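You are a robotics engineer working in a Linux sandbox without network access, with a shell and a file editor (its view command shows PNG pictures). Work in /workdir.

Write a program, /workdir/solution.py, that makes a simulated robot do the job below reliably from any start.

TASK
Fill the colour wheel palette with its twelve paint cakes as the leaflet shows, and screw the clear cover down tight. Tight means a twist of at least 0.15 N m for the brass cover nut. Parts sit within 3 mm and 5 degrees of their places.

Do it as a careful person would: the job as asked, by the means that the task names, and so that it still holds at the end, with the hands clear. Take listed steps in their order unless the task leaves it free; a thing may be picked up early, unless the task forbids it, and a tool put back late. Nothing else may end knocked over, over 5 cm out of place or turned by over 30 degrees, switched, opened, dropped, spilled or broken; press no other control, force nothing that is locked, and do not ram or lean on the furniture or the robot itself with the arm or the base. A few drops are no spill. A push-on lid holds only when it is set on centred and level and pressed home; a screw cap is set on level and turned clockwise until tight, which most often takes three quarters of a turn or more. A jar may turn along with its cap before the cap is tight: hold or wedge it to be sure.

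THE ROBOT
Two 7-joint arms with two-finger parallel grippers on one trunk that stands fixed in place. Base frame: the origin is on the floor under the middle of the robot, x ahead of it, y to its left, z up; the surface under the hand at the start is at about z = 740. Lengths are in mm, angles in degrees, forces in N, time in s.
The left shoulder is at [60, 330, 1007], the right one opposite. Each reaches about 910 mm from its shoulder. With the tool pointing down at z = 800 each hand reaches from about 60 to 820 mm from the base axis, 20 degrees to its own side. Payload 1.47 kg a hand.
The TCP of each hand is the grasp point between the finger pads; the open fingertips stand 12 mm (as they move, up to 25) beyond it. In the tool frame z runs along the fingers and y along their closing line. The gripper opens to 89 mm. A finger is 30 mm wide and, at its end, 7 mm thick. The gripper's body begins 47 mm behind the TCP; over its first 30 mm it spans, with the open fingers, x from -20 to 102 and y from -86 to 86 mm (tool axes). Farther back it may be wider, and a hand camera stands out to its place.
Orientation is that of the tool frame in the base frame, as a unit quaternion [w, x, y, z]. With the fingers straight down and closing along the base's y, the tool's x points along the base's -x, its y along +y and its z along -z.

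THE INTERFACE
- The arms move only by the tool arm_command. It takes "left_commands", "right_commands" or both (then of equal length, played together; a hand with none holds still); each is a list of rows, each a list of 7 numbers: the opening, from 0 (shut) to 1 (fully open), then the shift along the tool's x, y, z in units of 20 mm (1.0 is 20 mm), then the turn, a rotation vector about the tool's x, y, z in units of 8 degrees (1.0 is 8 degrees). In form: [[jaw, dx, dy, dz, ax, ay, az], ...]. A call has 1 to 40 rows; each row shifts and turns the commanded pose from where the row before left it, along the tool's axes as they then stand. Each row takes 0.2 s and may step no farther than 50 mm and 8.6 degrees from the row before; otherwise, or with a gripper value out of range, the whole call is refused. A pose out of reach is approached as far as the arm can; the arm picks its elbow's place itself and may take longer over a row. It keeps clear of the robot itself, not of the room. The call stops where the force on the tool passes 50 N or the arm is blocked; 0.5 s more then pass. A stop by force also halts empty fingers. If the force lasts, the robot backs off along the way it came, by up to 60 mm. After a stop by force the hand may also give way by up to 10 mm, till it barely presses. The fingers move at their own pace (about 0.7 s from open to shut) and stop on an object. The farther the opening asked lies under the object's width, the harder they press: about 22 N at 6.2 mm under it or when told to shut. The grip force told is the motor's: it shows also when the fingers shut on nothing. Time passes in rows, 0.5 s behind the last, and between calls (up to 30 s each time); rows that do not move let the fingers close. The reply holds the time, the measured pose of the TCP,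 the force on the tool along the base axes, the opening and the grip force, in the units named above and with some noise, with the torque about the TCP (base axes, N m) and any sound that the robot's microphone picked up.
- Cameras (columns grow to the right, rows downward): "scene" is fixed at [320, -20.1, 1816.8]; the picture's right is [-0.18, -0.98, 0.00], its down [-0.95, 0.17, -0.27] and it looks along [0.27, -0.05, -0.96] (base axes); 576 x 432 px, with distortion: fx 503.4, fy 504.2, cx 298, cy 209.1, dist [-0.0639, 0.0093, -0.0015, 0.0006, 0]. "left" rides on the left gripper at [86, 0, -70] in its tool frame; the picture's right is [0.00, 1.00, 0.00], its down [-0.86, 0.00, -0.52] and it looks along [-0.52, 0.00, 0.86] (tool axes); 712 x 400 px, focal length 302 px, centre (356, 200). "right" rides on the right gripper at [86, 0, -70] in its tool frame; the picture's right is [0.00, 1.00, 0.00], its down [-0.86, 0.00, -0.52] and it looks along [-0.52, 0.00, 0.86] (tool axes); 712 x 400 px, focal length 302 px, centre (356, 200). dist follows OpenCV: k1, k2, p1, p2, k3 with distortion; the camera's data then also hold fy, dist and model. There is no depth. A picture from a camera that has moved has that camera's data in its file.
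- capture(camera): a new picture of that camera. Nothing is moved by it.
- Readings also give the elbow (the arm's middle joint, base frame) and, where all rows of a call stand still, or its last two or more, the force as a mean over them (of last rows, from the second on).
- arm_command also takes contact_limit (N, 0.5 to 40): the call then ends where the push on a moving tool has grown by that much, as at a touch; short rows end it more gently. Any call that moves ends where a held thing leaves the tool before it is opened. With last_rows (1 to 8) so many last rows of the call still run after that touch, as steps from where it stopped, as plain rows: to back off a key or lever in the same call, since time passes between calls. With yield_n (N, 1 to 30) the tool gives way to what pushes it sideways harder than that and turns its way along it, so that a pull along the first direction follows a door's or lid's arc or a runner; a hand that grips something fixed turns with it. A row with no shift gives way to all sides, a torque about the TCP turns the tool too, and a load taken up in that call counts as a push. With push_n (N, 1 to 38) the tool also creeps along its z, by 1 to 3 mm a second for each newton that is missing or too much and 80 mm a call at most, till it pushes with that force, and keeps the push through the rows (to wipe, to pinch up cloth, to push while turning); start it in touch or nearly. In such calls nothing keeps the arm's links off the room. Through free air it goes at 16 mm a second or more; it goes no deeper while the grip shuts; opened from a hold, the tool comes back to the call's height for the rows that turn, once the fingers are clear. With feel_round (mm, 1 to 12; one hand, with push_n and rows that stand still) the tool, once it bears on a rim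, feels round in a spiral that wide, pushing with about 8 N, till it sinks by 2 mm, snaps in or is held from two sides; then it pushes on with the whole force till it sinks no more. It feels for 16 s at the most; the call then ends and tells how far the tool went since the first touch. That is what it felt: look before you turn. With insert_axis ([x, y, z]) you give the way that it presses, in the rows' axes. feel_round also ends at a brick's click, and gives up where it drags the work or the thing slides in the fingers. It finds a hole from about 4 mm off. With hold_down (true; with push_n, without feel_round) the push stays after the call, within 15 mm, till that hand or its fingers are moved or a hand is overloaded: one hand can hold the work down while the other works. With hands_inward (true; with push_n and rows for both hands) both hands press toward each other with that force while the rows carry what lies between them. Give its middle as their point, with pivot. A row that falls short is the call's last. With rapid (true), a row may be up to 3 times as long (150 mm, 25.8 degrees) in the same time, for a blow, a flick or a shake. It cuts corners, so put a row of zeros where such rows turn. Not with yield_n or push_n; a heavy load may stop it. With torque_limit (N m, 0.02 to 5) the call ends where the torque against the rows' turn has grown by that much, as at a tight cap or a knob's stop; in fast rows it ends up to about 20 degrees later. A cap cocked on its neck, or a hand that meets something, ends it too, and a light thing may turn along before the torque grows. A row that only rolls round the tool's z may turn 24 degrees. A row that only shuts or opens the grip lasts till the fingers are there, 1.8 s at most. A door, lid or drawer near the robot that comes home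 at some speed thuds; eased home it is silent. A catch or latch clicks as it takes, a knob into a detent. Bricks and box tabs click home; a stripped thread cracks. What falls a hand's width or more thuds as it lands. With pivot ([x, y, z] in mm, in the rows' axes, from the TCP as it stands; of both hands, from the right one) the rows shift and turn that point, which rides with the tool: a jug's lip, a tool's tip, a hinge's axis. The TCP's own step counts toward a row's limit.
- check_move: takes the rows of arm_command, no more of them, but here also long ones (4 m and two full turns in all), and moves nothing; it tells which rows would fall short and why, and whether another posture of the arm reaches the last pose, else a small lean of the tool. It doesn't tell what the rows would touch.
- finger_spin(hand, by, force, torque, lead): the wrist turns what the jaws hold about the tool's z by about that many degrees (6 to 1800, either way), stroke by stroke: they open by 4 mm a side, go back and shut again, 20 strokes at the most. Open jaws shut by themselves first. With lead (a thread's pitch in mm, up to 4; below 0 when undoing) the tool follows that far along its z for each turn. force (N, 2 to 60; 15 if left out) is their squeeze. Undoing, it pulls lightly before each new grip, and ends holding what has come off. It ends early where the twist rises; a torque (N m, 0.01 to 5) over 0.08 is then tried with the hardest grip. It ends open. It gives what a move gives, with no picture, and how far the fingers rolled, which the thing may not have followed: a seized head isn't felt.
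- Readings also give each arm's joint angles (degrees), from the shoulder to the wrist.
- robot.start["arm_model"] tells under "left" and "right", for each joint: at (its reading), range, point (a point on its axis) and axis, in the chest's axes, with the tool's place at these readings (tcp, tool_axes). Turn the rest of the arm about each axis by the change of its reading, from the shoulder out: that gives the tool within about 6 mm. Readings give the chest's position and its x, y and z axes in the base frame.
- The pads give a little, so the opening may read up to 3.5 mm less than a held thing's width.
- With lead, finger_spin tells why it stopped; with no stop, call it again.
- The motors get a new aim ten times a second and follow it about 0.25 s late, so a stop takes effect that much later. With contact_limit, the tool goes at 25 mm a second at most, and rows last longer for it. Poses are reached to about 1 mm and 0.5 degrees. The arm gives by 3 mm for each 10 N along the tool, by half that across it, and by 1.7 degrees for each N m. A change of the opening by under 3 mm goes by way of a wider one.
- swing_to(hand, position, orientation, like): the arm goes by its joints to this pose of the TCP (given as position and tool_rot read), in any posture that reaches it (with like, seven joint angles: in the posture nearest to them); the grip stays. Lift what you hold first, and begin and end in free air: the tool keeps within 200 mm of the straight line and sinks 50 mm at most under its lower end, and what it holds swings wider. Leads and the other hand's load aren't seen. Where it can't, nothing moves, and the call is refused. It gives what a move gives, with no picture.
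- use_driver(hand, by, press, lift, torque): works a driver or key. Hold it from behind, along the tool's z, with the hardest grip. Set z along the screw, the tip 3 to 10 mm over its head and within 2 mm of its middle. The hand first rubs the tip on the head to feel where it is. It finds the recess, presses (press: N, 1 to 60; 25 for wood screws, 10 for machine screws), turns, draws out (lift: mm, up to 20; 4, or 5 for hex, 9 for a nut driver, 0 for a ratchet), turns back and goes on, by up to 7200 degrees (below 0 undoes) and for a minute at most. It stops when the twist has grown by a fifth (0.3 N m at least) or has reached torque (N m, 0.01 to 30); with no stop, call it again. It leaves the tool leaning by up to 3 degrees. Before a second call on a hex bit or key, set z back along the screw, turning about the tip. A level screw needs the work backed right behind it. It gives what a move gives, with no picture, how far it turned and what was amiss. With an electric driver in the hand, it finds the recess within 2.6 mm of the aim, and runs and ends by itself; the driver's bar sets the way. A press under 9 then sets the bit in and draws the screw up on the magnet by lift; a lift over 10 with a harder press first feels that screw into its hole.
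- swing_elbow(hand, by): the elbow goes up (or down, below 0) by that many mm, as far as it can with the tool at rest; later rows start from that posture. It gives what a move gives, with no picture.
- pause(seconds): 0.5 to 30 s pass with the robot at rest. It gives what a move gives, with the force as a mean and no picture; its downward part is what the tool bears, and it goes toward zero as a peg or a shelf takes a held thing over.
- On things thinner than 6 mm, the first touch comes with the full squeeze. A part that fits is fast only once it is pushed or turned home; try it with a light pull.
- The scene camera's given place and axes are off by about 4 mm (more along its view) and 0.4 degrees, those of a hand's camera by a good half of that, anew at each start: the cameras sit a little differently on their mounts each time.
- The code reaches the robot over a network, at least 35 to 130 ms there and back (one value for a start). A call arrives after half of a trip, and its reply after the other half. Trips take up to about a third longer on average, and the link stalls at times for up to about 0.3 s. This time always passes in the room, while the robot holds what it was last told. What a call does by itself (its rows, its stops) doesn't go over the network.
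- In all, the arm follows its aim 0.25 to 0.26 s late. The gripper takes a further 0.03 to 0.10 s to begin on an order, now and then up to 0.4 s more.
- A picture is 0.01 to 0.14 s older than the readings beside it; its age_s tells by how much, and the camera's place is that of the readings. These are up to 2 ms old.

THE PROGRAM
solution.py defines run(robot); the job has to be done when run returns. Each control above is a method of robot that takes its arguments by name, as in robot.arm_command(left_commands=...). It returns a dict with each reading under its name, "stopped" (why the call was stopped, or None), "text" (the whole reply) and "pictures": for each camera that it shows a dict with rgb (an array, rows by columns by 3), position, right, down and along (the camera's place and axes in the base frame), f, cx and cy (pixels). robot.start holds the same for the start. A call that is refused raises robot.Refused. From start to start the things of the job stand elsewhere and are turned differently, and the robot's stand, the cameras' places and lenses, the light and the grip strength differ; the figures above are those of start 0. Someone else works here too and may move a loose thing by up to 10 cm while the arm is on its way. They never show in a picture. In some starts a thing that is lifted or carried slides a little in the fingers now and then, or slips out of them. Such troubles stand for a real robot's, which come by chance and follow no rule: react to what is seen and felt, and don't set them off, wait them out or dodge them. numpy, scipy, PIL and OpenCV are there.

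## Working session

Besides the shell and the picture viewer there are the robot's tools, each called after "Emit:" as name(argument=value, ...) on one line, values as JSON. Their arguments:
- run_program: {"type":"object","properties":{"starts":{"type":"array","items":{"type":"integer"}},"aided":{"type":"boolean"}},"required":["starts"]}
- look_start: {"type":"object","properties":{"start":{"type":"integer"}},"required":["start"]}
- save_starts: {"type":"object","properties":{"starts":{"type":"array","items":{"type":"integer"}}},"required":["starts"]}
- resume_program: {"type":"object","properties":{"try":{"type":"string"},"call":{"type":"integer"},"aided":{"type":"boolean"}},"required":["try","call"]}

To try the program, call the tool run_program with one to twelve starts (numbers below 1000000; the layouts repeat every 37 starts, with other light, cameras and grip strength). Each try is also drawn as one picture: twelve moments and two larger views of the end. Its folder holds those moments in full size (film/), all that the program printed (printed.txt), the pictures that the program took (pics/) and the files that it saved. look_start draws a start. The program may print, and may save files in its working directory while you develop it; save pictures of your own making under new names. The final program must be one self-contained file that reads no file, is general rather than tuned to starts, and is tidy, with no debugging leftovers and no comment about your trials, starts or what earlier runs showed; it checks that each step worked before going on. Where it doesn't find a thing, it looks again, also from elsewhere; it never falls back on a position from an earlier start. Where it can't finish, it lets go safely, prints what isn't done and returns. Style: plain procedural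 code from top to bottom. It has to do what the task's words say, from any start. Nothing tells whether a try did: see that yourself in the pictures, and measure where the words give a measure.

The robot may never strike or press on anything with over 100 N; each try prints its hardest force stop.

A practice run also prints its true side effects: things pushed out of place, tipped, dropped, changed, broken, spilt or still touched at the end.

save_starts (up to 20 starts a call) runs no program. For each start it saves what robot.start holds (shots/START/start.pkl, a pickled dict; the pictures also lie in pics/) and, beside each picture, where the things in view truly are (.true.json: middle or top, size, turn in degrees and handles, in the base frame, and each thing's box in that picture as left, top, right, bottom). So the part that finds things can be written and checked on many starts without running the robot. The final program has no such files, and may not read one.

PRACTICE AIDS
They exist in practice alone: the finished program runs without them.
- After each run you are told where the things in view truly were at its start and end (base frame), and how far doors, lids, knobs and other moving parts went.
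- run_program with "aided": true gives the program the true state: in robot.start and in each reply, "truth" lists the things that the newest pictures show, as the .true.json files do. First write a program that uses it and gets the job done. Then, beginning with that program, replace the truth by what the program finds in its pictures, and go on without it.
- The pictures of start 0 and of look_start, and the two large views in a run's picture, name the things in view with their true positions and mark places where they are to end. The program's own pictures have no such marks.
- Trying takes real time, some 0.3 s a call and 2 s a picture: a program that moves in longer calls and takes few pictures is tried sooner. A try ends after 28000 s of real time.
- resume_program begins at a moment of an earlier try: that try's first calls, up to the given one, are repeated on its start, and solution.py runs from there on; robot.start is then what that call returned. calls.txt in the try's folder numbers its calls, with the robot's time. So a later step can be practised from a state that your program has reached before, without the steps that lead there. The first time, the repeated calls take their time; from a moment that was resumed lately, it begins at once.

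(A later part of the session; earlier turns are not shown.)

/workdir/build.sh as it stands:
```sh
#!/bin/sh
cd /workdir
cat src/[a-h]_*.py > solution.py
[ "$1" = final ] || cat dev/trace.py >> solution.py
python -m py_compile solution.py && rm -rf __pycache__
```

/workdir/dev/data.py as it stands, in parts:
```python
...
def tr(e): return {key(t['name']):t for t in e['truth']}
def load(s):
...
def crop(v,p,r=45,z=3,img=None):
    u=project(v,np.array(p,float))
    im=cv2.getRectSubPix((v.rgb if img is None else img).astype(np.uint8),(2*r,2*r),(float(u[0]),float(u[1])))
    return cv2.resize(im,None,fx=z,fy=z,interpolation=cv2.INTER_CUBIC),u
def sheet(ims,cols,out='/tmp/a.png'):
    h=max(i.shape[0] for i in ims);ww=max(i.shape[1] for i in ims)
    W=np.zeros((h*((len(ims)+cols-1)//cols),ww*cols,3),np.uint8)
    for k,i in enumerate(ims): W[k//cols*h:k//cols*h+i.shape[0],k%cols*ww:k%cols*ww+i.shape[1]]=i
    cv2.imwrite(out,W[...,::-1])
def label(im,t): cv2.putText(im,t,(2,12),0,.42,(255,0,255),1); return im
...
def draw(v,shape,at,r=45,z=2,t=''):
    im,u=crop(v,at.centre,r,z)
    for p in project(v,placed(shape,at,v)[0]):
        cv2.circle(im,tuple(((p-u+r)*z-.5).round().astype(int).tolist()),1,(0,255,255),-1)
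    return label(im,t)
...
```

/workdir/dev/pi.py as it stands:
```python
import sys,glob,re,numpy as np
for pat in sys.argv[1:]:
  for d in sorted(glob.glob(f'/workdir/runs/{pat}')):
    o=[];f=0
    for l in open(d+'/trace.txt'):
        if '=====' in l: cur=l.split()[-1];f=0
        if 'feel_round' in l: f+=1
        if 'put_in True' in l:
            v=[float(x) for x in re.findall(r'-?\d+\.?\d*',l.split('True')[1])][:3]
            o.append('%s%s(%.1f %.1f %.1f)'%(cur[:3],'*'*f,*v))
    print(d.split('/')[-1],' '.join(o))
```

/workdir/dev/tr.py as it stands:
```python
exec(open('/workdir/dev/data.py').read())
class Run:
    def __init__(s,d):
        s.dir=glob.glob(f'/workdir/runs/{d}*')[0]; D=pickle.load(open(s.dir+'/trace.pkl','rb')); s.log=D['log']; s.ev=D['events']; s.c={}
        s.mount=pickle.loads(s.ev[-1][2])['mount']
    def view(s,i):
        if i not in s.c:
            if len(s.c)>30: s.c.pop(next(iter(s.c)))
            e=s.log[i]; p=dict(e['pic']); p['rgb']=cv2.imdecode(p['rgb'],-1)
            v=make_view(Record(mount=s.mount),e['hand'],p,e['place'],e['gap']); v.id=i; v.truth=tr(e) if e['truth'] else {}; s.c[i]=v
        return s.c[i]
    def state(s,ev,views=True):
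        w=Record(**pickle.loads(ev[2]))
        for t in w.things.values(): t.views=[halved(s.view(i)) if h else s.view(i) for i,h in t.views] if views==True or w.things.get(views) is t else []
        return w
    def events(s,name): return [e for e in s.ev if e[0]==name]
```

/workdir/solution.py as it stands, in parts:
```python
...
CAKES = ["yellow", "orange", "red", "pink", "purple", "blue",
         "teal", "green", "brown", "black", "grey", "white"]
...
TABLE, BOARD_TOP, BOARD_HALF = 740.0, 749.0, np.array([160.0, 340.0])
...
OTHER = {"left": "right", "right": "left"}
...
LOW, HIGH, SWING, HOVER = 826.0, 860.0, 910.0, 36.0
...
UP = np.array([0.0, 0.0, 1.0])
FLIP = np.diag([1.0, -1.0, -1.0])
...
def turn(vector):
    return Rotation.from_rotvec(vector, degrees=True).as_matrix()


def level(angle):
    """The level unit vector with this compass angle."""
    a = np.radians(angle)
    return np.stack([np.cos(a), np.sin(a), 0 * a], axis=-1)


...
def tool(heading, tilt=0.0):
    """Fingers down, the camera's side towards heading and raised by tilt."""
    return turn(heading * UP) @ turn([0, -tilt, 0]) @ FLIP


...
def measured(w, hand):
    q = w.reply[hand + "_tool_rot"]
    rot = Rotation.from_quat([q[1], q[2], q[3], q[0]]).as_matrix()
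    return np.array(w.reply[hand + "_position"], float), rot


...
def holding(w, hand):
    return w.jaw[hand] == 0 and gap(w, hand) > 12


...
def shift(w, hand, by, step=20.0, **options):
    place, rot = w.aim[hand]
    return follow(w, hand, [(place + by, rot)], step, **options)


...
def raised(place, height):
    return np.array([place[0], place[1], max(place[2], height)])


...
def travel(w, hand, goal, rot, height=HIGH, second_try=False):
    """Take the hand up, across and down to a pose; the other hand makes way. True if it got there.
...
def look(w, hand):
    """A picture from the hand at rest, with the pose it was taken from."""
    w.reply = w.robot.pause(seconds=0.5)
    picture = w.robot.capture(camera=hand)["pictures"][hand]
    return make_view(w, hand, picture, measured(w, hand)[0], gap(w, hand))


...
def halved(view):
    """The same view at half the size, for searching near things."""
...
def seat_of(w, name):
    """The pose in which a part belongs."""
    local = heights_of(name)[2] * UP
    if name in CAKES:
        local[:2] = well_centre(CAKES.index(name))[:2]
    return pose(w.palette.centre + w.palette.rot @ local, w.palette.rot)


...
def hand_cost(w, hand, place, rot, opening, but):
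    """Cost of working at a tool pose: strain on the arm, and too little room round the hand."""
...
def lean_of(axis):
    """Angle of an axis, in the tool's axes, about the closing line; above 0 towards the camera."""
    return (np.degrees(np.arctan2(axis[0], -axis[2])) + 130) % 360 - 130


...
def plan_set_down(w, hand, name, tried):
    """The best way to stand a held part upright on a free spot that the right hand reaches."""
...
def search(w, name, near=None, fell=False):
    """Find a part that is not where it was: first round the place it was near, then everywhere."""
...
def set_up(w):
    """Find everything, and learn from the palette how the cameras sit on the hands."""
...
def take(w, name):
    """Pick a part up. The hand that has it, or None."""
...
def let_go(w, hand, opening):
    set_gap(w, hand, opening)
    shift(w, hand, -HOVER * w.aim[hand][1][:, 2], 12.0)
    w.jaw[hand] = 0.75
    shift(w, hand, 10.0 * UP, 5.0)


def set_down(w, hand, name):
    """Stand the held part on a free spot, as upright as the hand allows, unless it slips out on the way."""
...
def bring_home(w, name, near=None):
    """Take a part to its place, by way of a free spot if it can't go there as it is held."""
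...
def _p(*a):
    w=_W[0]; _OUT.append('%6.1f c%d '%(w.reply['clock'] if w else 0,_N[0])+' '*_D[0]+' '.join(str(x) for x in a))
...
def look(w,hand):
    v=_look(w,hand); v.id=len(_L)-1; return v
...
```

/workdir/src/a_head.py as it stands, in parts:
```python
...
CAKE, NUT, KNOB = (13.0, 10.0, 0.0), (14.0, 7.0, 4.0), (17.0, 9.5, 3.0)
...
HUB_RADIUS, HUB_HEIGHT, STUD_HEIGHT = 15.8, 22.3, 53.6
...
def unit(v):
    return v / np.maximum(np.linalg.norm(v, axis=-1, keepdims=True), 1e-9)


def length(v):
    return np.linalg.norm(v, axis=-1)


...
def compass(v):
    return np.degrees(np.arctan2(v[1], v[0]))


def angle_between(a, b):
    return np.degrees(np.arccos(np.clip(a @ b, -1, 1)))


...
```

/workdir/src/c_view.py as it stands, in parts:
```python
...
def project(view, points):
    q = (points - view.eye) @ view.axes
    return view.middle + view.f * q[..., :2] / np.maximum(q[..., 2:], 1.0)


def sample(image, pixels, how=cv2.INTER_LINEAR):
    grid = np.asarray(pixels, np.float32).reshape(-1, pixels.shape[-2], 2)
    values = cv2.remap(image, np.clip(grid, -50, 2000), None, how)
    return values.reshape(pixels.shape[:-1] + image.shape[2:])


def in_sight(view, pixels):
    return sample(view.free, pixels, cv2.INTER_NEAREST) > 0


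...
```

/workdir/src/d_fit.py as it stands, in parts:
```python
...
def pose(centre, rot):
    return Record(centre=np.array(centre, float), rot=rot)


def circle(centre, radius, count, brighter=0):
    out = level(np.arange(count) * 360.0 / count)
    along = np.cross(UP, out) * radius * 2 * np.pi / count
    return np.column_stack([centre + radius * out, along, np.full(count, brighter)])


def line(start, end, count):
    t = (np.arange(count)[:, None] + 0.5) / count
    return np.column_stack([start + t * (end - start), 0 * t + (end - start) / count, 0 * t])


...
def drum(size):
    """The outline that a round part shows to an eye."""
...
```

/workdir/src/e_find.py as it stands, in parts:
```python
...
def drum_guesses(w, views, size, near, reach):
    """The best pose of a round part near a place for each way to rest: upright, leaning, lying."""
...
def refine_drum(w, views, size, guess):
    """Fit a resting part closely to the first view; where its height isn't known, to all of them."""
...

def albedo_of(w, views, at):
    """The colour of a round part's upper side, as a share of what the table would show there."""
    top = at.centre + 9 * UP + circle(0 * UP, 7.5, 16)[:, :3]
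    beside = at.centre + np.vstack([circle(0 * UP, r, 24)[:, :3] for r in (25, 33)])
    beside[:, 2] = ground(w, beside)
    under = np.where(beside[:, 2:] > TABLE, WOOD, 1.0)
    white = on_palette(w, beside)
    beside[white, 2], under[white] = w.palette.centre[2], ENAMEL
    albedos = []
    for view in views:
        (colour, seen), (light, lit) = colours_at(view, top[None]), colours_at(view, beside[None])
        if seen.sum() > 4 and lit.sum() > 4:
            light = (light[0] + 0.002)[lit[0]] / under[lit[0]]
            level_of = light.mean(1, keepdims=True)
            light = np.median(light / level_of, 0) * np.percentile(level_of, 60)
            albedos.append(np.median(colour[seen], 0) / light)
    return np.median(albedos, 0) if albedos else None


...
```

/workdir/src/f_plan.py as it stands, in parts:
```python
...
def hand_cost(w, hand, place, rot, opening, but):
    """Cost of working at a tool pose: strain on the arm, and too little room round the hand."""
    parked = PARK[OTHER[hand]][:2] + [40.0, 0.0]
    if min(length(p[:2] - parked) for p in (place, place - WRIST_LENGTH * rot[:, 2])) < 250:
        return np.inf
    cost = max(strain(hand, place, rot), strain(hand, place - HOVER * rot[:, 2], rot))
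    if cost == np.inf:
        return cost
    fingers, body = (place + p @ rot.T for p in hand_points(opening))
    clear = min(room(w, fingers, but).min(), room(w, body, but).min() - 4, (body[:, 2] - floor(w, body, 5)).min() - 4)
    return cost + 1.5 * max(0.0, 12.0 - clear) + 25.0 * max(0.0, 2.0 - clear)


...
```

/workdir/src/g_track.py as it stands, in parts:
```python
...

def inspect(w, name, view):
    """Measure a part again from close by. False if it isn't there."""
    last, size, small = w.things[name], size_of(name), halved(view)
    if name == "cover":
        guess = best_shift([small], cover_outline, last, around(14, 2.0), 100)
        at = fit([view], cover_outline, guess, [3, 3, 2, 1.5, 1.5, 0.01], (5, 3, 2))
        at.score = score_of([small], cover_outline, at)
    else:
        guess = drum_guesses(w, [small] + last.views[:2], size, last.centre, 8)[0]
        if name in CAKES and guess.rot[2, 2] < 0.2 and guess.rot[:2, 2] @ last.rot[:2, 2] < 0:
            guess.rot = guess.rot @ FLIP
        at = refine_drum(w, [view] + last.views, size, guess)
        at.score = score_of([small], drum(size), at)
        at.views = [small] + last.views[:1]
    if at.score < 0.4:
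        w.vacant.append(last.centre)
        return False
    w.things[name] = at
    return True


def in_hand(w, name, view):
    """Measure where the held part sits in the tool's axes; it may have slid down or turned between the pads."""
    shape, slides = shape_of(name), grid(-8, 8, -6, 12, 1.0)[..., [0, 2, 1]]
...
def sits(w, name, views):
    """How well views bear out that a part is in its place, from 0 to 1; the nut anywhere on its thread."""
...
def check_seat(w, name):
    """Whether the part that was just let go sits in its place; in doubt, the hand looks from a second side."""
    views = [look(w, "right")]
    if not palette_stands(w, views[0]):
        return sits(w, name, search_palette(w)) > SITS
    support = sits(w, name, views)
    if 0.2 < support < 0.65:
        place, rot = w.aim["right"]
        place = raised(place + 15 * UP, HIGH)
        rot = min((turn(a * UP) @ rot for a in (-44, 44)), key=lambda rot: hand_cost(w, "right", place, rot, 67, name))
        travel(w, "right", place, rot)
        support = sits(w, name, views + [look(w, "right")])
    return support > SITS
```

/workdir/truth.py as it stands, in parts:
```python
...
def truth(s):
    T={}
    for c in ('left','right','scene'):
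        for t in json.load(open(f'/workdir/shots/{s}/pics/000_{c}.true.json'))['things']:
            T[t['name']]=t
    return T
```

```bash
cd /workdir; python dev/sum.py '016_*' | cut -c1-170; python dev/pi.py '016_*' | sed 's/([^)]*)//g' | tr -cd '*\n' | awk '{printf "%d ", length($0)}'
```

```text
## 016_start39 Done. | calls 576 pics 84 cpu 75 elbow (366.6, 1) wall 493 |  feel 2 setdown 6
   [524.7 177.8 750. ] t0>0 s0.59 true [523. 172. 759.] t0
  yellow c81 inspect #16 False [600.8 13.3 759. ] t0>-169 s0.15 true [644. -17. 759.] t0
  yellow c81 search yellow (array([600.2, 10.1, 758.9]),) from #17
  yellow c89 search -> [644.5 -16.8 759. ] t0>0 s0.77 true [644. -17. 759.] t0 [9s]
  yellow c89 take None [9s]
## 016_start40 Done. | calls 526 pics 82 cpu 64 elbow (360.3, 4) wall 493 |  feel 1 setdown 5
  blue c191 plan_grasp left [796. 136. 772.] h-0 t16 cost68 False
  blue c203 plan_set_down left [617. -12. 778.] h30 t62 cost78 [6s]
  green c301 ! arm_command {'push_n': 5, 'feel_round': 3} [ 503.4 -136.9 793.7] 25.4
  green c306 palette_stands #46 False [ 570. -166.4 757.1] yaw -0.7 sup 0.22
  green c306 search_palette
## 016_start42 Done. | calls 528 pics 78 cpu 60 elbow (360.0, 4) wall 494 |  feel 6 setdown 6
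## 016_start43 Done. | calls 473 pics 73 cpu 55 elbow (360.3, 4) wall 492 |  feel 2 setdown 4
  pink c141 in_hand #24 -> [-1.4 0. 26.7] lean -15.9 sup 0.40 true [ 0.5 0. 25.3] t3 was [-0.3, -0.0, 25.4, -13.0]
## 016_start44 Done. | calls 555 pics 85 cpu 60 elbow (362.7, 1) wall 493 |  feel 2 setdown 7
  red c161 in_hand #27 -> [-0.3 0. 28.3] lean -0.2 sup 0.40 true [-0.5 -0.3 28.5] t0 was [-0.4, -0.0, 25.1, -0.0]
  black c352 inspect #54 False [568.2 126. 759. ] t0>28 s0.08 true [526. 145. 759.] t0
  black c352 search black (array([570.4, 123.2, 759. ]),) from #55
  black c360 search -> [525.7 145.8 759. ] t0>0 s0.71 true [526. 145. 759.] t0
  black c360 take None
## 016_start47 Done. | calls 644 pics 95 cpu 70 elbow (495.9, 1) wall 594 |  feel 8 setdown 10
  red c162 in_hand #27 -> [-5.9 0.2 26. ] lean 38.0 sup 0.34 true [-1.5 -0.1 24.4] t0 was [-3.4, -0.0, 23.7, 32.0]
  cover c579 ! arm_command {} [ 628.3 -225.6 864.2] 0.1 row 13 (right hand): the held thing left the tool; the commanded pose is now the measured one
  cover c579 travel FAILED right [602. -45. 866.] at [ 628. -226. 864.] J[ 6. 26. 6. 99. -3. 54. 8.]
  cover c579 search cover (array([ 628.3, -225.6, 864.2]), True) from #87
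  cover c585 search -> [ 640.1 -303.4 759.3] t0>-34 true [ 640. -304. 758.] t0
## 016_start49 Done. | calls 609 pics 86 cpu 61 elbow (367.3, 1) wall 543 |  feel 3 setdown 6
   c56 plan_slide [-14. -2. 0.]
  blue c311 in_hand #47 -> [ 0.8 -0.1 22.7] lean 23.9 sup 0.26 true [ 1.1 0.3 22.3] t24 was [-0.3, -0.0, 22.6, 31.0]
  white c512 in_hand #72 -> [-0.1 0.1 27.8] lean -0.8 sup 0.37 true [-0.2 -0.2 27.5] t0 was [-0.1, -0.0, 26.0, 0.0]
## 016_start50 Done. | calls 491 pics 71 cpu 52 elbow (361.7, 1) wall 493 |  feel 4 setdown 3
## 016_start57 Done. | calls 471 pics 71 cpu 53 elbow (359.8, 4) wall 493 |  feel 4 setdown 2
   c56 plan_slide [-16. -2. 0.]
## 016_start70 Done. | calls 639 pics 92 cpu 65 elbow (496.4, 1) wall 694 |  feel 5 setdown 10
2 1 6 2 2 8 3 4 4 5 
```

```bash
cd /workdir && sed -n '/===== green/,/===== brown/p' runs/016_start40/trace.txt | grep -v swing | cut -c1-150; sed -n '/===== cover/,/===== nut/p' runs/016_start47/trace.txt | grep -v swing | cut -c1-170;  sed -n '/===== blue/,/===== teal/p' runs/016_start40/trace.txt | grep -v swing | cut -c1-150
```

```text
 411.4 c279 bring_home ===== green
 411.4 c279   plan_grasp right [558.  63. 784.] h40 t0 cost0 True 
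 417.7 c284   inspect #44 True [558.   62.8 759. ] t0>-162 s0.72 true [558.  63. 759.] t0 
 423.1 c288  take right gap 25.4 held [-0.1 -0.  25. ] lean 0 
 427.4 c291   in_hand #45 -> [-0.3  0.1 24.9] lean -0.4 sup 0.36 true [-0.5  0.  25.4] t0 
 427.4 c291   palette_stands #45 True [ 569.7 -165.8  757.1] yaw -0.6 sup 0.61 
 436.3 c301   ! arm_command {'push_n': 5, 'feel_round': 3} [ 503.4 -136.9  793.7] 25.4  
 450.8 c301  put_in True [-1.6 -9.8  1.1] 
 455.1 c306   palette_stands #46 False [ 570.  -166.4  757.1] yaw -0.7 sup 0.22 
 455.1 c306   search_palette 
 487.6 c330    measure_palette True [ 570.1 -171.8  756.9] t0>-124 yaw 1.9 sup 0.70 true [ 570. -172.  780.] t0 
 487.6 c330   sits green n4 0.70 off [-0.  -0.3  0. ] tilt 1.1 sup 0.70 true [ 504. -137.  768.] t0 
 487.6 c330  check_seat True 
 487.6 c330 bring_home ===== brown
 806.3 c569 bring_home ===== cover
 806.3 c569   plan_grasp right [ 654. -394.  781.] h-10 t2 cost1 True 
 814.5 c574   inspect #86 True [ 654.1 -396.3  757.7] t1>54 s0.75 true [ 655. -396.  758.] t0 
 820.5 c578  take right gap 33.4 held [ 0.5  0.  21.7] lean -1 
 820.5 c579    ! arm_command {} [ 628.3 -225.6  864.2] 0.1  stopped in row 13 (right hand): the held thing left the tool; the commanded pose is now the measured one
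 823.9 c579   travel FAILED right [602. -45. 866.] at [ 628. -226.  864.] J[ 6. 26.  6. 99. -3. 54.  8.] 
 823.9 c579  put_in False [  26.  -180.8   53.1] 
 823.9 c579  set_down None 
 823.9 c579  search cover (array([ 628.3, -225.6,  864.2]), True) from #87
 830.2 c585  search -> [ 640.1 -303.4  759.3] t0>-34 true [ 640. -304.  758.] t0 
 830.2 c585   plan_grasp right [ 640. -303.  782.] h0 t0 cost0 True 
 834.3 c588   inspect #89 True [ 640.4 -304.1  759.9] t0>-149 s0.81 true [ 640. -304.  758.] t0 
 842.0 c594  take right gap 34.2 held [ 0.3  0.  21.8] lean 0 
 846.8 c597   in_hand #90 -> [ 0.   0.2 21.9] lean 0.2 sup 0.10 true [-0.6 -0.7 23.1] t0 
 846.8 c597   palette_stands #90 True [603.4 -44.9 757.6] yaw 175.7 sup 0.62 
 857.1 c605  put_in True [0.7 0.4 1.3] 
 861.5 c610   palette_stands #91 True [603.4 -44.5 757.6] yaw 175.7 sup 0.62 
 861.5 c610   sits cover n1 0.82 off [1.  0.5 1.2] tilt 0.2 sup 0.82 true [604. -44. 789.] t0 
 861.5 c610  check_seat True 
 861.5 c610 bring_home ===== nut
 276.1 c191 bring_home ===== blue
 276.1 c191   plan_grasp left [796. 136. 772.] h-0 t16 cost68 False 
 287.0 c197   inspect #32 True [798.3 135.8 753. ] t90>2 s0.69 true [797. 136. 753.] t90 
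 293.4 c201  take left gap 25.6 held [-3.9 -0.  18.9] lean 106 
 294.4 c203   in_hand #33 -> [-4.3 -0.  18.9] lean 106.2 sup 0.22 true [-4.7 -0.  18.5] t90 
 294.4 c203   plan_set_down left [617. -12. 778.] h30 t62 cost78  [6s]
 316.6 c210   inspect #34 True [625.8  -9.7 759. ] t0>54 s0.75 true [625. -10. 759.] t0 
 316.6 c210  set_down None [6s]
 316.6 c210   plan_grasp right [626. -10. 784.] h30 t0 cost0 True 
 329.5 c216   inspect #35 True [625.  -10.2 759. ] t0>-162 s0.74 true [625. -10. 759.] t0 
 335.8 c221  take right gap 25.6 held [ 0.7  0.  25.6] lean 0 
 340.9 c224   in_hand #36 -> [ 0.7  0.1 25.6] lean -0.3 sup 0.45 true [ 1.4 -0.  25.4] t1 
 340.9 c224   palette_stands #36 True [ 570.  -165.6  757.1] yaw -0.4 sup 0.58 
 345.1 c227  put_in True [-0.2 -0.2  0.3] 
 349.4 c232   palette_stands #37 True [ 570.  -165.6  757.1] yaw -0.5 sup 0.61 
 349.4 c232   sits blue n1 0.78 off [-0.3 -0.2 -0.3] tilt 0.3 sup 0.78 true [ 505. -203.  768.] t0 
 349.4 c232  check_seat True 
 349.4 c232 bring_home ===== teal
```

```bash
cd /workdir && cat > dev/flip.py <<'E'

def lay(w,name):
    for _ in range(5):
        if name not in w.things: search(w,name)
        hand=take(w,name)
        if hand is None: continue
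        if hand=='right' and abs(lean_of(w.held.rot[:,2]))<2: break
        set_down(w,hand,name)
    plan=plan_set_down(w,hand,name,[])
    h=min(range(0,360,15),key=lambda h:hand_cost(w,'right',plan.spot+18*UP-tool(h,62)@w.held.centre,tool(h,62),44,name))
    rot=tool(h,62); place=plan.spot+19*UP-rot@w.held.centre
    travel(w,hand,place+30*UP,rot); shift(w,hand,-30*UP,5.0,contact_limit=4); let_go(w,hand,44)
    search(w,name,plan.spot)
    t=w.things[name]
    if t.rot[2,2]<.2 and t.rot[:,2]@level(h)<0: t.rot=t.rot@FLIP
def _run(robot):
    w = Record(robot=robot, reply=robot.start, jaw={hand: 1.0 for hand in OTHER},
               mount={hand: np.zeros(6) for hand in OTHER}, leaflet=np.array([790.0, 0.0, TABLE]),
               things={}, seated=[], failed=[], vacant=[], tight=False)
    w.aim = {hand: measured(w, hand) for hand in OTHER}
    set_up(w)
    for name in CAKES:
        lay(w,name); bring_home(w,name)
E
./build.sh && cat dev/flip.py >> solution.py
```

```text
(no output)
```

Emit:
run_program(starts=[43,50], aided=true)

```text
start 43: the program ran to its end; ended at 1426 s after 822 calls; force stops 0; side effects: none; picture: runs/017_start43/film.png
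truly, at the start (base frame, mm): colour wheel palette middle [611.0, -148.0, 780.0], turned -1.0 degrees; yellow paint cake middle [626.0, 2.0, 759.0], turned 102.0 degrees; orange paint cake middle [473.0, 51.0, 759.0], turned 47.0 degrees; red paint cake middle [406.0, -207.0, 750.0], turned 90.0 degrees; pink paint cake middle [440.0, -10.0, 754.0], turned 12.0 degrees; purple paint cake middle [450.0, 234.0, 750.0], turned 136.0 degrees; blue paint cake middle [315.0, -19.0, 750.0], turned -109.0 degrees; teal paint cake middle [667.0, 104.0, 759.0], turned 115.0 degrees; green paint cake middle [650.0, 246.0, 750.0], turned -78.0 degrees; brown paint cake middle [751.0, -73.0, 759.0], turned 83.0 degrees; black paint cake middle [504.0, 238.0, 750.0], turned 136.0 degrees; grey paint cake middle [377.0, -84.0, 750.0], turned 100.0 degrees; white paint cake middle [595.0, 257.0, 750.0], turned 66.0 degrees; clear palette cover middle [537.0, -453.0, 758.0], turned -79.0 degrees; brass cover nut middle [460.0, -179.0, 756.0], turned 41.0 degrees; paint project board middle [610.0, -165.0, 744.0], turned -90.0 degrees
truly, at the end (base frame, mm): colour wheel palette middle [609.0, -151.0, 780.0], turned -2.0 degrees; yellow paint cake middle [611.0, -77.0, 768.0], turned 151.0 degrees; orange paint cake middle [648.0, -87.0, 768.0], turned -117.0 degrees; red paint cake middle [675.0, -115.0, 768.0], turned 137.0 degrees; pink paint cake middle [684.0, -153.0, 768.0], turned -153.0 degrees; purple paint cake middle [672.0, -191.0, 768.0], turned -129.0 degrees; blue paint cake middle [644.0, -217.0, 768.0], turned 160.0 degrees; teal paint cake middle [606.0, -226.0, 768.0], turned 79.0 degrees; green paint cake middle [569.0, -215.0, 768.0], turned 14.0 degrees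; brown paint cake middle [543.0, -186.0, 768.0], turned -27.0 degrees; black paint cake middle [533.0, -149.0, 768.0], turned -103.0 degrees; grey paint cake middle [544.0, -112.0, 768.0], turned 128.0 degrees; white paint cake middle [573.0, -85.0, 768.0], turned -96.0 degrees; clear palette cover middle [537.0, -453.0, 758.0], turned -79.0 degrees; brass cover nut middle [460.0, -179.0, 756.0], turned 41.0 degrees; paint project board middle [610.0, -165.0, 744.0], turned -90.0 degrees
calls 822 pics 125 cpu 225 elbow (359.3, 4) wall 493

start 50: the program ran to its end; ended at 1473 s after 877 calls; force stops 0; side effects: none; picture: runs/017_start50/film.png
truly, at the start (base frame, mm): colour wheel palette middle [639.0, -160.0, 780.0], turned -16.0 degrees; yellow paint cake middle [641.0, 223.0, 750.0], turned 57.0 degrees; orange paint cake middle [510.0, 135.0, 759.0], turned -76.0 degrees; red paint cake middle [410.0, -198.0, 750.0], turned -26.0 degrees; pink paint cake middle [631.0, 13.0, 759.0], turned 114.0 degrees; purple paint cake middle [612.0, 172.0, 759.0], turned 174.0 degrees; blue paint cake middle [342.0, -81.0, 750.0], turned 82.0 degrees; teal paint cake middle [534.0, 72.0, 759.0], turned 127.0 degrees; green paint cake middle [729.0, 65.0, 759.0], turned 130.0 degrees; brown paint cake middle [759.0, 160.0, 759.0], turned -120.0 degrees; black paint cake middle [582.0, 111.0, 759.0], turned 44.0 degrees; grey paint cake middle [412.0, -23.0, 750.0], turned 76.0 degrees; white paint cake middle [644.0, 67.0, 759.0], turned 75.0 degrees; clear palette cover middle [541.0, -433.0, 758.0], turned 41.0 degrees; brass cover nut middle [470.0, -254.0, 756.0], turned -147.0 degrees; paint project board middle [610.0, -165.0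, 744.0], turned -90.0 degrees
truly, at the end (base frame, mm): colour wheel palette middle [657.0, -196.0, 780.0], turned -15.0 degrees; yellow paint cake middle [676.0, -124.0, 768.0], turned -50.0 degrees; orange paint cake middle [710.0, -143.0, 768.0], turned -20.0 degrees; red paint cake middle [730.0, -177.0, 768.0], turned 156.0 degrees; pink paint cake middle [729.0, -215.0, 768.0], turned 124.0 degrees; purple paint cake middle [709.0, -250.0, 768.0], turned 149.0 degrees; blue paint cake middle [676.0, -268.0, 768.0], turned -32.0 degrees; teal paint cake middle [637.0, -268.0, 768.0], turned -154.0 degrees; green paint cake middle [604.0, -249.0, 768.0], turned -172.0 degrees; brown paint cake middle [584.0, -215.0, 768.0], turned 4.0 degrees; black paint cake middle [584.0, -177.0, 768.0], turned -37.0 degrees; grey paint cake middle [604.0, -143.0, 768.0], turned 116.0 degrees; white paint cake middle [638.0, -124.0, 768.0], turned 108.0 degrees; clear palette cover middle [541.0, -433.0, 758.0], turned 41.0 degrees; brass cover nut middle [470.0, -254.0, 756.0], turned -147.0 degrees; paint project board middle [610.0, -165.0, 744.0], turned -90.0 degrees
calls 877 pics 132 cpu 227 elbow (361.7, 1) wall 492
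```

```bash
cd /workdir && ./build.sh; for d in runs/017_*; do grep " sits " $d/trace.txt | awk '{printf "%s:%s ",$4,$NF}'; echo; done; python dev/pi.py '017_*' | sed 's/([^)]*)//g'; python dev/sum.py '017_start50' | grep -v "search\|sits" | cut -c1-150 | head -20
cat > /tmp/q.py <<'E'
exec(open('/workdir/dev/tr.py').read())
R=Run('017_start43'); up={};dn={}
for ev in R.events('inspect'):
    name=ev[1][0]; v=R.view(ev[1][1]); t=v.truth.get(name)
    if t is None: continue
    d=up if t['tilt']<5 else dn if t['tilt']>175 else None
    if d is not None: 
        im=crop(v,np.array(t['centre'])+[0,0,3],36,3)[0]; im=np.clip(im*(150/np.percentile(im[60:160,60:160].max(2),80)),0,255).astype(np.uint8)
        d[name]=label(im,'%s %d'%(name,t['tilt']))
N=[n for n in CAKES if n in up and n in dn]
sheet([up[n] for n in N[:6]]+[dn[n] for n in N[:6]]+[up[n] for n in N[6:]]+[dn[n] for n in N[6:]],6)
E
python /tmp/q.py
```

```text
yellow:t0 orange:t180 red:t0 pink:t0 purple:t180 blue:t0 teal:t0 green:t180 brown:t0 black:t180 grey:t180 grey:t180 white:t180 
yellow:t180 yellow:t180 orange:t180 red:t0 pink:t0 purple:t180 blue:t0 teal:t180 green:t0 brown:t180 black:t180 grey:t180 white:t0 
017_start43 yel ora red pin* pur blu tea gre bro* bla gre whi
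017_start50 yel ora red pin pur blu* tea gre* bro* bla gre whi
## 017_start50 calls 877 pics 132 cpu 227 elbow (361.7, 1) wall 492 |  feel 3 setdown 25
  yellow c118 inspect #21 True [510.9 -3.6 758.9] t0>171 s0.74 true [510. -3. 759.] t180
  yellow c123 inspect #22 True [510.5 -3.1 758.9] t0>80 s0.74 true [510. -3. 759.] t180
  orange c208 inspect #34 True [556.8 -37.8 758.9] t0>166 s0.71 true [556. -38. 759.] t180
  orange c213 inspect #35 True [557.1 -37.6 758.9] t0>70 s0.72 true [556. -38. 759.] t180
  orange c221 palette_stands #36 False [ 638.9 -159.5 757.1] yaw 73.7 sup 0.11
  purple c394 inspect #61 True [585.6 -36. 759. ] t0>169 s0.71 true [585. -36. 759.] t180
  purple c399 inspect #62 True [585.8 -35.6 759. ] t0>135 s0.71 true [585. -36. 759.] t180
  purple c406 palette_stands #63 False [ 649.9 -178.8 757.3] yaw 74.6 sup 0.11
  teal c509 inspect #79 True [603.6 -57.2 758.9] t0>-173 s0.71 true [603. -57. 759.] t180
  teal c514 inspect #80 True [604.3 -56.9 758.9] t0>-151 s0.70 true [603. -57. 759.] t180
  brown c653 inspect #100 True [601.4 -52.2 758.9] t0>-148 s0.60 true [601. -52. 759.] t180
  brown c658 inspect #101 True [601.9 -51.8 759. ] t0>142 s0.60 true [601. -52. 759.] t180
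  black c721 inspect #109 True [602. -52.3 758.9] t0>-167 s0.63 true [602. -52. 759.] t180
  black c726 inspect #110 True [602.3 -51.8 759. ] t0>-129 s0.67 true [602. -52. 759.] t180
  black c748 take None
  grey c789 inspect #119 True [ 509.6 -153.8 759. ] t0>-99 s0.68 true [ 510. -154. 759.] t180
  grey c794 inspect #120 True [ 510.3 -153.9 758.9] t0>8 s0.65 true [ 510. -154. 759.] t180
```

View /tmp/a.png

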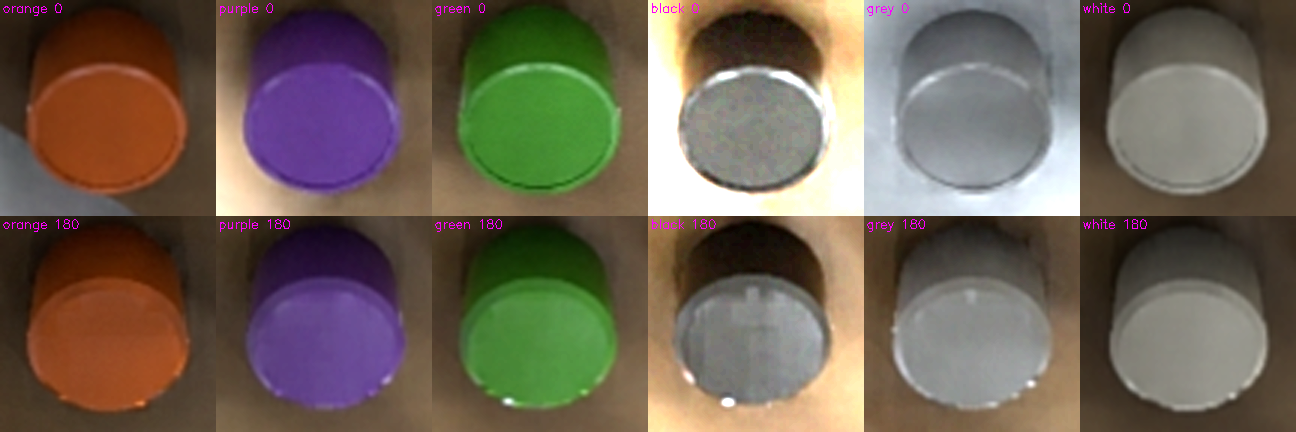

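```bash
cd /workdir && cat > dev/tb.py <<'E'
exec(open('/workdir/dev/tr.py').read())
D=[]
for d in sorted(glob.glob('/workdir/runs/01[4-7]_*')):
    R=Run(d.split('/')[-1]+'/../'+d.split('/')[-1])
    for ev in R.events('inspect'):
        name=ev[1][0]
        if name not in CAKES: continue
        e=R.log[ev[1][1]]; t=tr(e).get(name)
        if t is None or 5<t['tilt']<175: continue
        w=R.state(ev,False); v=R.view(ev[1][1])
        if length(w.things[name].centre-t['centre'])>12: continue
        at=refine_drum(w,[v],CAKE,pose(t['centre'],np.eye(3)))
        far=compass(at.centre-v.eye); rs=np.arange(8,15.01,.2)
        P=at.centre+10*UP+level(far+np.arange(0,360,5))[:,None]*rs[:,None]
        px=project(v,P)
        D.append(dict(run=d.split('/')[-1],id=v.id,name=name,down=t['tilt']>90,prof=sample(v.rgb,px,cv2.INTER_CUBIC),seen=in_sight(v,px),elev=angle_between(unit(v.eye-at.centre),UP),dist=length(v.eye-at.centre)))
pickle.dump(D,open('/tmp/tb.pkl','wb')); print(len(D),sum(d['down'] for d in D))
E
python dev/tb.py; cat > /tmp/q.py <<'E'
exec(open('/workdir/dev/tr.py').read())
R=Run('017_start50'); last=None
for i,e in enumerate(R.log):
    t=tr(e).get('palette')
    if t and (last is None or length(np.array(t['centre'])-last)>2.5): print(i,e['call'],t['centre']); last=np.array(t['centre'])
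E
python /tmp/q.py; grep -n "" runs/017_start50/trace.txt | sed -n '/c16[0-9] /,/c221/p' | grep -v swing | cut -c1-150 | head -24
```

```text
535 26
0 7 [639.0, -160.0, 780.0]
34 208 [650.0, -179.0, 780.0]
61 394 [659.0, -194.0, 780.0]
91 593 [657.0, -196.0, 780.0]
66: 258.0 c160  in_hand #27 -> [-0.8 -0.  25.5] lean -0.0 sup 0.31 true [-1.5 -0.1 25.6] t0 
67: 258.0 c160  plan_set_down left [571. -20. 784.] h-15 t0 cost7  
68: 268.7 c167  inspect #28 True [567.3 -23.4 759. ] t0>-5 s0.74 true [567. -24. 759.] t0 
69: 268.7 c167 set_down None 
70: 268.7 c167  plan_grasp right [567. -23. 784.] h30 t0 cost0 True 
72: 279.3 c173  inspect #29 True [566.4 -23.8 758.9] t0>-136 s0.71 true [567. -24. 759.] t0 
73: 284.8 c177 take right gap 25.5 held [ 1. -0. 25.] lean 0 
74: 284.8 c177 plan_set_down right [554. -36. 784.] h30 t0 cost5  
75: 299.6 c183 search orange (array([555., -35., 749.]),) from #30
77: 311.4 c191 search -> [544.6 -31.9 762. ] t90>165 s0.58 true [543. -32. 762.] t90 [8s]
78: 311.4 c191 bring_home ===== orange
79: 311.4 c191   plan_grasp right [551. -33. 780.] h-15 t8 cost32 False 
80: 324.1 c194   inspect #32 True [542.1 -32.2 762. ] t90>-14 s0.63 true [543. -32. 762.] t90 
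81: 331.2 c199  take right gap 26.0 held [-5.1 -0.  17.9] lean 82 
82: 331.2 c199  put_in False [-151.2   75.1   42.1] 
83: 332.2 c201   in_hand #33 -> [-4.8  0.1 18.3] lean 81.5 sup 0.29 true [-3.7 -0.  17.6] t90 
84: 332.2 c201   plan_set_down right [561. -46. 777.] h120 t58 cost32  [9s]
85: 357.2 c208   inspect #34 True [556.8 -37.8 758.9] t0>166 s0.71 true [556. -38. 759.] t180 
86: 357.2 c208  set_down None [9s]
87: 357.2 c208   plan_grasp right [557. -38. 784.] h30 t0 cost0 True 
89: 366.1 c213   inspect #35 True [557.1 -37.6 758.9] t0>70 s0.72 true [556. -38. 759.] t180 
90: 372.4 c218  take right gap 25.5 held [ 0.8  0.  25.6] lean 0 
91: 376.6 c221   in_hand #36 -> [ 0.8  0.  25.8] lean 0.4 sup 0.42 true [-0.1 -0.4 25. ] t179 
```

```bash
cd /workdir && python - <<'E'
def sub(f,a,b):
    s=open(f).read(); assert s.count(a)==1,(f,a,s.count(a)); open(f,'w').write(s.replace(a,b))
sub('src/f_plan.py','''    return cost + 1.5 * max(0.0, 12.0 - clear)''','''    stud = (w.palette.centre + STUD_HEIGHT * UP - place) @ rot
    if stud[2] < -47:
        clear = min(clear, length(stud[:2]) - np.interp(-stud[2], [47, 80, 250], [45, 55, 75]))
    return cost + 1.5 * max(0.0, 12.0 - clear)''')
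E
cat > /tmp/q.py <<'E'
import pickle,numpy as np,cv2
np.set_printoptions(precision=3,suppress=True,linewidth=200)
D=pickle.load(open('/tmp/tb.pkl','rb')); rs=np.arange(8,15.01,.2); A=(np.arange(0,360,5)+180)%360-180
def feat(d):
    I=np.log(d['prof'].max(2)*0+d['prof'].mean(2)+8)
    far=I[np.abs(A)<=40]; 
    # valley: darker than both sides
    i=np.where((rs>10.9)&(rs<12.9))[0]
    val=np.minimum(far[:,i-5],far[:,np.minimum(i+4,len(rs)-1)])-far[:,i]
    f1=np.median(val.max(1))
    near=I[np.abs(A)>=140]
    j=np.where((rs>11.3)&(rs<13.3))[0]
    face=np.median(near[:,(rs>8.9)&(rs<10.3)],1)
    f2=np.median(near[:,j].max(1)-face)
    f3=np.median(near[:,(rs>11.5)&(rs<12.5)].mean(1)-face)
    return f1,f2,f3
F=np.array([feat(d) for d in D]); dn=np.array([d['down'] for d in D])
for k in range(3):
    print(k,'up',np.percentile(F[~dn,k],[0,1,3,10,50,90,100]),'down',np.percentile(F[dn,k],[0,10,50,90,100]))
img=np.full((500,700,3),255,np.uint8)
for f,d in zip(F,D): cv2.circle(img,(int(150+f[0]*2500),int(300-f[2]*700)),2+d['down'],(0,0,255) if d['down'] else (200,0,0),-1)
cv2.line(img,(150,0),(150,500),0);cv2.line(img,(0,300),(700,300),0)
cv2.imwrite('/tmp/a.png',img)
for k in np.argsort(F[:,0]+F[:,2]*.3+9*dn)[:8]: print(D[k]['run'],D[k]['id'],D[k]['name'],F[k],round(D[k]['elev']),D[k]['seen'].mean().round(2))
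E
python /tmp/q.py
```

```text
0 up [-0.046  0.016  0.054  0.113  0.273  0.602  1.108] down [-0.049 -0.033  0.002  0.104  0.155]
1 up [-0.28  -0.118 -0.049  0.015  0.141  0.411  1.109] down [-0.465 -0.296 -0.193 -0.08  -0.056]
2 up [-0.335 -0.184 -0.106 -0.02   0.079  0.3    0.989] down [-0.643 -0.41  -0.219 -0.12  -0.068]
017_start50 83 green [-0.011  0.091  0.055] 17 1.0
017_start50 113 grey [0.01  0.017 0.013] 57 1.0
016_start70 34 purple [ 0.118 -0.276 -0.333] 31 1.0
016_start50 41 green [0.016 0.108 0.088] 17 1.0
014_start1 63 white [0.042 0.015 0.005] 54 1.0
014_start14 63 white [0.042 0.015 0.005] 54 1.0
017_start43 115 white [ 0.053 -0.008 -0.016] 31 1.0
016_start47 63 brown [0.023 0.143 0.105] 26 1.0
```

View /tmp/a.png

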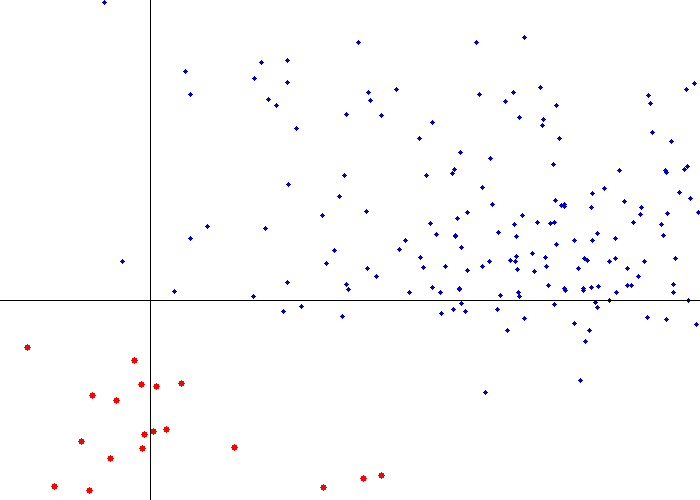

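```bash
cd /workdir && cat >> /tmp/q.py <<'E'
S=F[:,0]+F[:,2]; print('up',np.sort(S[~dn])[:8],'down',np.sort(S[dn])[::-1][:8])
S2=F[:,0]+F[:,1]; print('up',np.sort(S2[~dn])[:8],'down',np.sort(S2[dn])[::-1][:8])
exec(open('/workdir/dev/tr.py').read().replace('D=','DD=').replace("D['","DD['"))
ims=[]
for k in list(np.argsort(S+9*dn)[:3])+list(np.argsort(-S+9*~dn)[:3]):
    d=D[k]; R=Run(d['run']+'/../'+d['run']); v=R.view(d['id']); t=v.truth[d['name']]
    at=refine_drum(R.state(R.ev[5],False),[v],CAKE,pose(t['centre'],np.eye(3)))
    im=draw(v,drum(CAKE),at,36,3,'%s %d %.2f'%(d['name'],t['tilt'],S[k])); ims.append(np.clip(im*1.6,0,255).astype(np.uint8))
sheet(ims,6)
E
python /tmp/q.py | tail -2; python - <<'E'
import json,glob,collections
c=collections.Counter()
for f in glob.glob('/workdir/shots/*/pics/*scene*.true.json')+glob.glob('/workdir/shots/*/*scene*.true.json'):
    d=json.load(open(f)); d=d if isinstance(d,list) else d.get('things',d)
    for t in d:
        if 'cake' in t['name'] or 'nut' in t['name']: c[('nut' in t['name'],int(round(t.get('tilt',0)/15)*15))]+=1
print(len(glob.glob('/workdir/shots/*')),sorted(c.items()))
E
```

```text
up [-0.216  0.002  0.023  0.024  0.037  0.044  0.046  0.046] down [-0.092 -0.107 -0.116 -0.121 -0.124 -0.157 -0.158 -0.16 ]
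up [-0.159  0.027  0.045  0.056  0.056  0.061  0.078  0.08 ] down [-0.062 -0.07  -0.096 -0.097 -0.097 -0.108 -0.116 -0.121]
37 [((False, 0), 401), ((False, 30), 24), ((False, 90), 19), ((True, 0), 35), ((True, 45), 2)]
```

View /tmp/a.png

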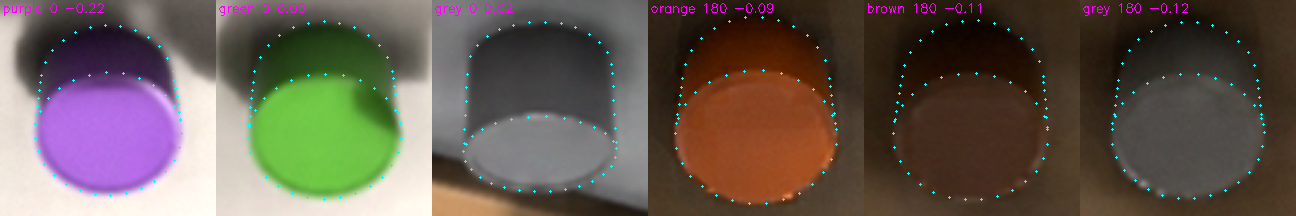

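```bash
cd /workdir && for d in runs/017_*; do grep "search ->" $d/trace.txt | sed 's/.*search -> \[[^]]*\]//; s/true \[[^]]*\]//; s/\[.*s\]//' | tr '\n' '|'; echo; done; grep -n "" runs/017_start43/trace.txt | sed -n '20,34p' | grep -v swing | cut -c1-150
```

```text
 t0>0 s0.74  t0 | t90>135 s0.69  t90 | t0>0 s0.71  t0 | t0>0 s0.74  t0 | t90>165 s0.67  t90 | t0>0 s0.78  t0 | t0>0 s0.75  t0 | t90>165 s0.67  t90 | t0>0 s0.70  t0 | t90>165 s0.68  t90 | t90>150 s0.58  t90 | t90>165 s0.72  t90 |
 t90>105 s0.57  t90 | t90>165 s0.58  t90 | t0>0 s0.68  t0 | t0>0 s0.61  t0 | t90>120 s0.63  t90 | t0>0 s0.66  t0 | t90>120 s0.62  t90 | t0>0 s0.71  t0 | t90>-60 s0.60  t90 | t90>-60 s0.64  t90 | t90>135 s0.53  t90 | t0>0 s0.67  t0 |
20:     brown [749.4 -72.7 759. ] t0>0 s0.69 true [751. -73. 759.] t0
21:     black [502.7 239.  750. ] t0>0 s0.72 true [504. 238. 750.] t0
22:     grey [376.1 -83.6 750. ] t0>0 s0.66 true [377. -84. 750.] t0
23:     white [594.3 257.8 750. ] t0>0 s0.71 true [595. 257. 750.] t0
24:     nut [ 459.3 -179.2  756. ] t0>0 s0.73 true [ 460. -179.  756.] t0 [21s]
25:  75.9 c56  plan_grasp right [626.   3. 784.] h30 t0 cost0 True 
27:  99.0 c62  inspect #13 True [626.    2.1 759. ] t0>-147 s0.73 true [626.   2. 759.] t0 
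28: 105.9 c67 take right gap 26.1 held [ 0.1 -0.  24.8] lean 0 
29: 105.9 c67 plan_set_down right [600.  10. 784.] h30 t0 cost5  
30: 119.0 c72 search yellow (array([600.,  10., 749.]),) from #14
32: 133.4 c80 search -> [596.4  21.8 759. ] t0>0 s0.74 true [596.  22. 759.] t0 [11s]
33: 133.4 c80 bring_home ===== yellow
34: 133.4 c80   plan_grasp right [596.  22. 784.] h30 t0 cost0 True 
```

```bash
cd /workdir && python - <<'E'
def sub(f,a,b):
    s=open(f).read(); assert s.count(a)==1,(f,a,s.count(a)); open(f,'w').write(s.replace(a,b))
g='src/g_track.py'
sub('src/e_find.py','''def albedo_of(''','''def shows_bottom(view, at):
    """A cake's top has a raised rim, which is dark inside at the back; its bottom has a dull bevel."""
    radii, ray = np.arange(9.0, 13.7, 0.2), (at.centre - view.eye) @ at.rot
    spokes = level(compass(ray) + np.arange(-40, 41, 5))[:, None] * radii[:, None]
    back, front = (project(view, at.centre + (CAKE[1] * UP + side * spokes) @ at.rot.T) for side in (1, -1))
    back, front = (np.log(sample(view.rgb, pixels, cv2.INTER_CUBIC).mean(2) + 12) for pixels in (back, front))
    groove = np.median((np.minimum(back[:, 5:15], back[:, 14:24]) - back[:, 10:20]).max(1))
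    return groove + np.median(front[:, 13:18].mean(1) - np.median(front[:, :7], 1)) < -0.035


def albedo_of(''')
sub(g,'''def inspect(w, name, view):
    """Measure a part again from close by. False if it isn't there."""
''','''def look_aside(w, hand, name, centre):
    """A second look at a place, with the hand turned round it."""
    place, rot = w.aim[hand]
    poses = [(centre + turn(a * UP) @ (place - centre) + 5 * UP, turn(a * UP) @ rot) for a in (-44, 44)]
    travel(w, hand, *min(poses, key=lambda p: hand_cost(w, hand, *p, 67.0, name)))
    return look(w, hand)


def inspect(w, name, view):
    """Measure a part again from close by. False if it isn't there."""
''')
sub(g,'''        w.vacant.append(last.centre)
        return False
    w.things[name] = at
''','''        w.vacant.append(last.centre)
        return False
    if name in CAKES and at.rot[2, 2] > 0.5 and shows_bottom(view, at):
        second = view if last.rot[2, 2] < -0.5 else look_aside(w, view.hand, name, at.centre)
        if shows_bottom(second, refine_drum(w, [second, view], size, at)):
            at.rot = at.rot @ FLIP
    w.things[name] = at
''')
sub(g,'''        place, rot = w.aim["right"]
        place = raised(place + 15 * UP, HIGH)
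        rot = min((turn(a * UP) @ rot for a in (-44, 44)), key=lambda rot: hand_cost(w, "right", place, rot, 67, name))
        travel(w, "right", place, rot)
        support = sits(w, name, views + [look(w, "right")])
''','''        support = sits(w, name, views + [look_aside(w, "right", name, seat_of(w, name).centre)])
''')
E
cat > dev/drop.py <<'E'

# ---- practice only: let things fall on purpose
_rng=np.random.default_rng(SEED); _dropped=set(); _cur=[None]
_bh=bring_home
def bring_home(w,name,*a):
    _cur[0]=name; return _bh(w,name,*a)
_send=send
def send(w,hand,rows,**o):
    if not o and len(rows)>=5 and holding(w,hand) and _cur[0] not in _dropped and _rng.random()<PROB.get(_cur[0],PROB['cake']):
        _dropped.add(_cur[0]); k=int(_rng.integers(max(1,int(len(rows)*LATE)),len(rows)-1))
        _send(w,hand,[list(r) for r in rows[:k]]+[[0.6]+list(r[1:]) for r in rows[k:k+2]]+[[0.6,0,0,0,0,0,0]]*2+[[0.,0,0,0,0,0,0]]*4)
        w.aim[hand]=measured(w,hand); _p('DROP',_cur[0],hand,w.aim[hand][0]); return False
    return _send(w,hand,rows,**o)
E
cat > /tmp/q.py <<'E'
exec(open('/workdir/dev/tr.py').read())
import collections; c=collections.Counter()
for d in sorted(glob.glob('/workdir/runs/01[4-7]_*')):
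    R=Run(d.split('/')[-1]+'/../'+d.split('/')[-1])
    for ev in R.events('inspect'):
        name=ev[1][0]
        if name not in CAKES: continue
        e=R.log[ev[1][1]]; t=tr(e).get(name)
        if t is None or not (5<t['tilt']<60 or t['tilt']>170): continue
        w=R.state(ev,name); v=R.view(ev[1][1]); last=w.things[name]
        guess = drum_guesses(w, [halved(v)] + last.views[:2], CAKE, last.centre, 8)[0]
        at = refine_drum(w, [v] + last.views, CAKE, guess)
        c[(t['tilt']>90,bool(shows_bottom(v,at)))]+=1
print(c)
E
python /tmp/q.py; ./build.sh; (echo "SEED,LATE,PROB=1,0.0,{'cake':0.3,'cover':1,'nut':1}"; cat dev/drop.py) >> solution.py
```

```text
Counter({(True, True): 26, (False, False): 12, (False, True): 5})
```

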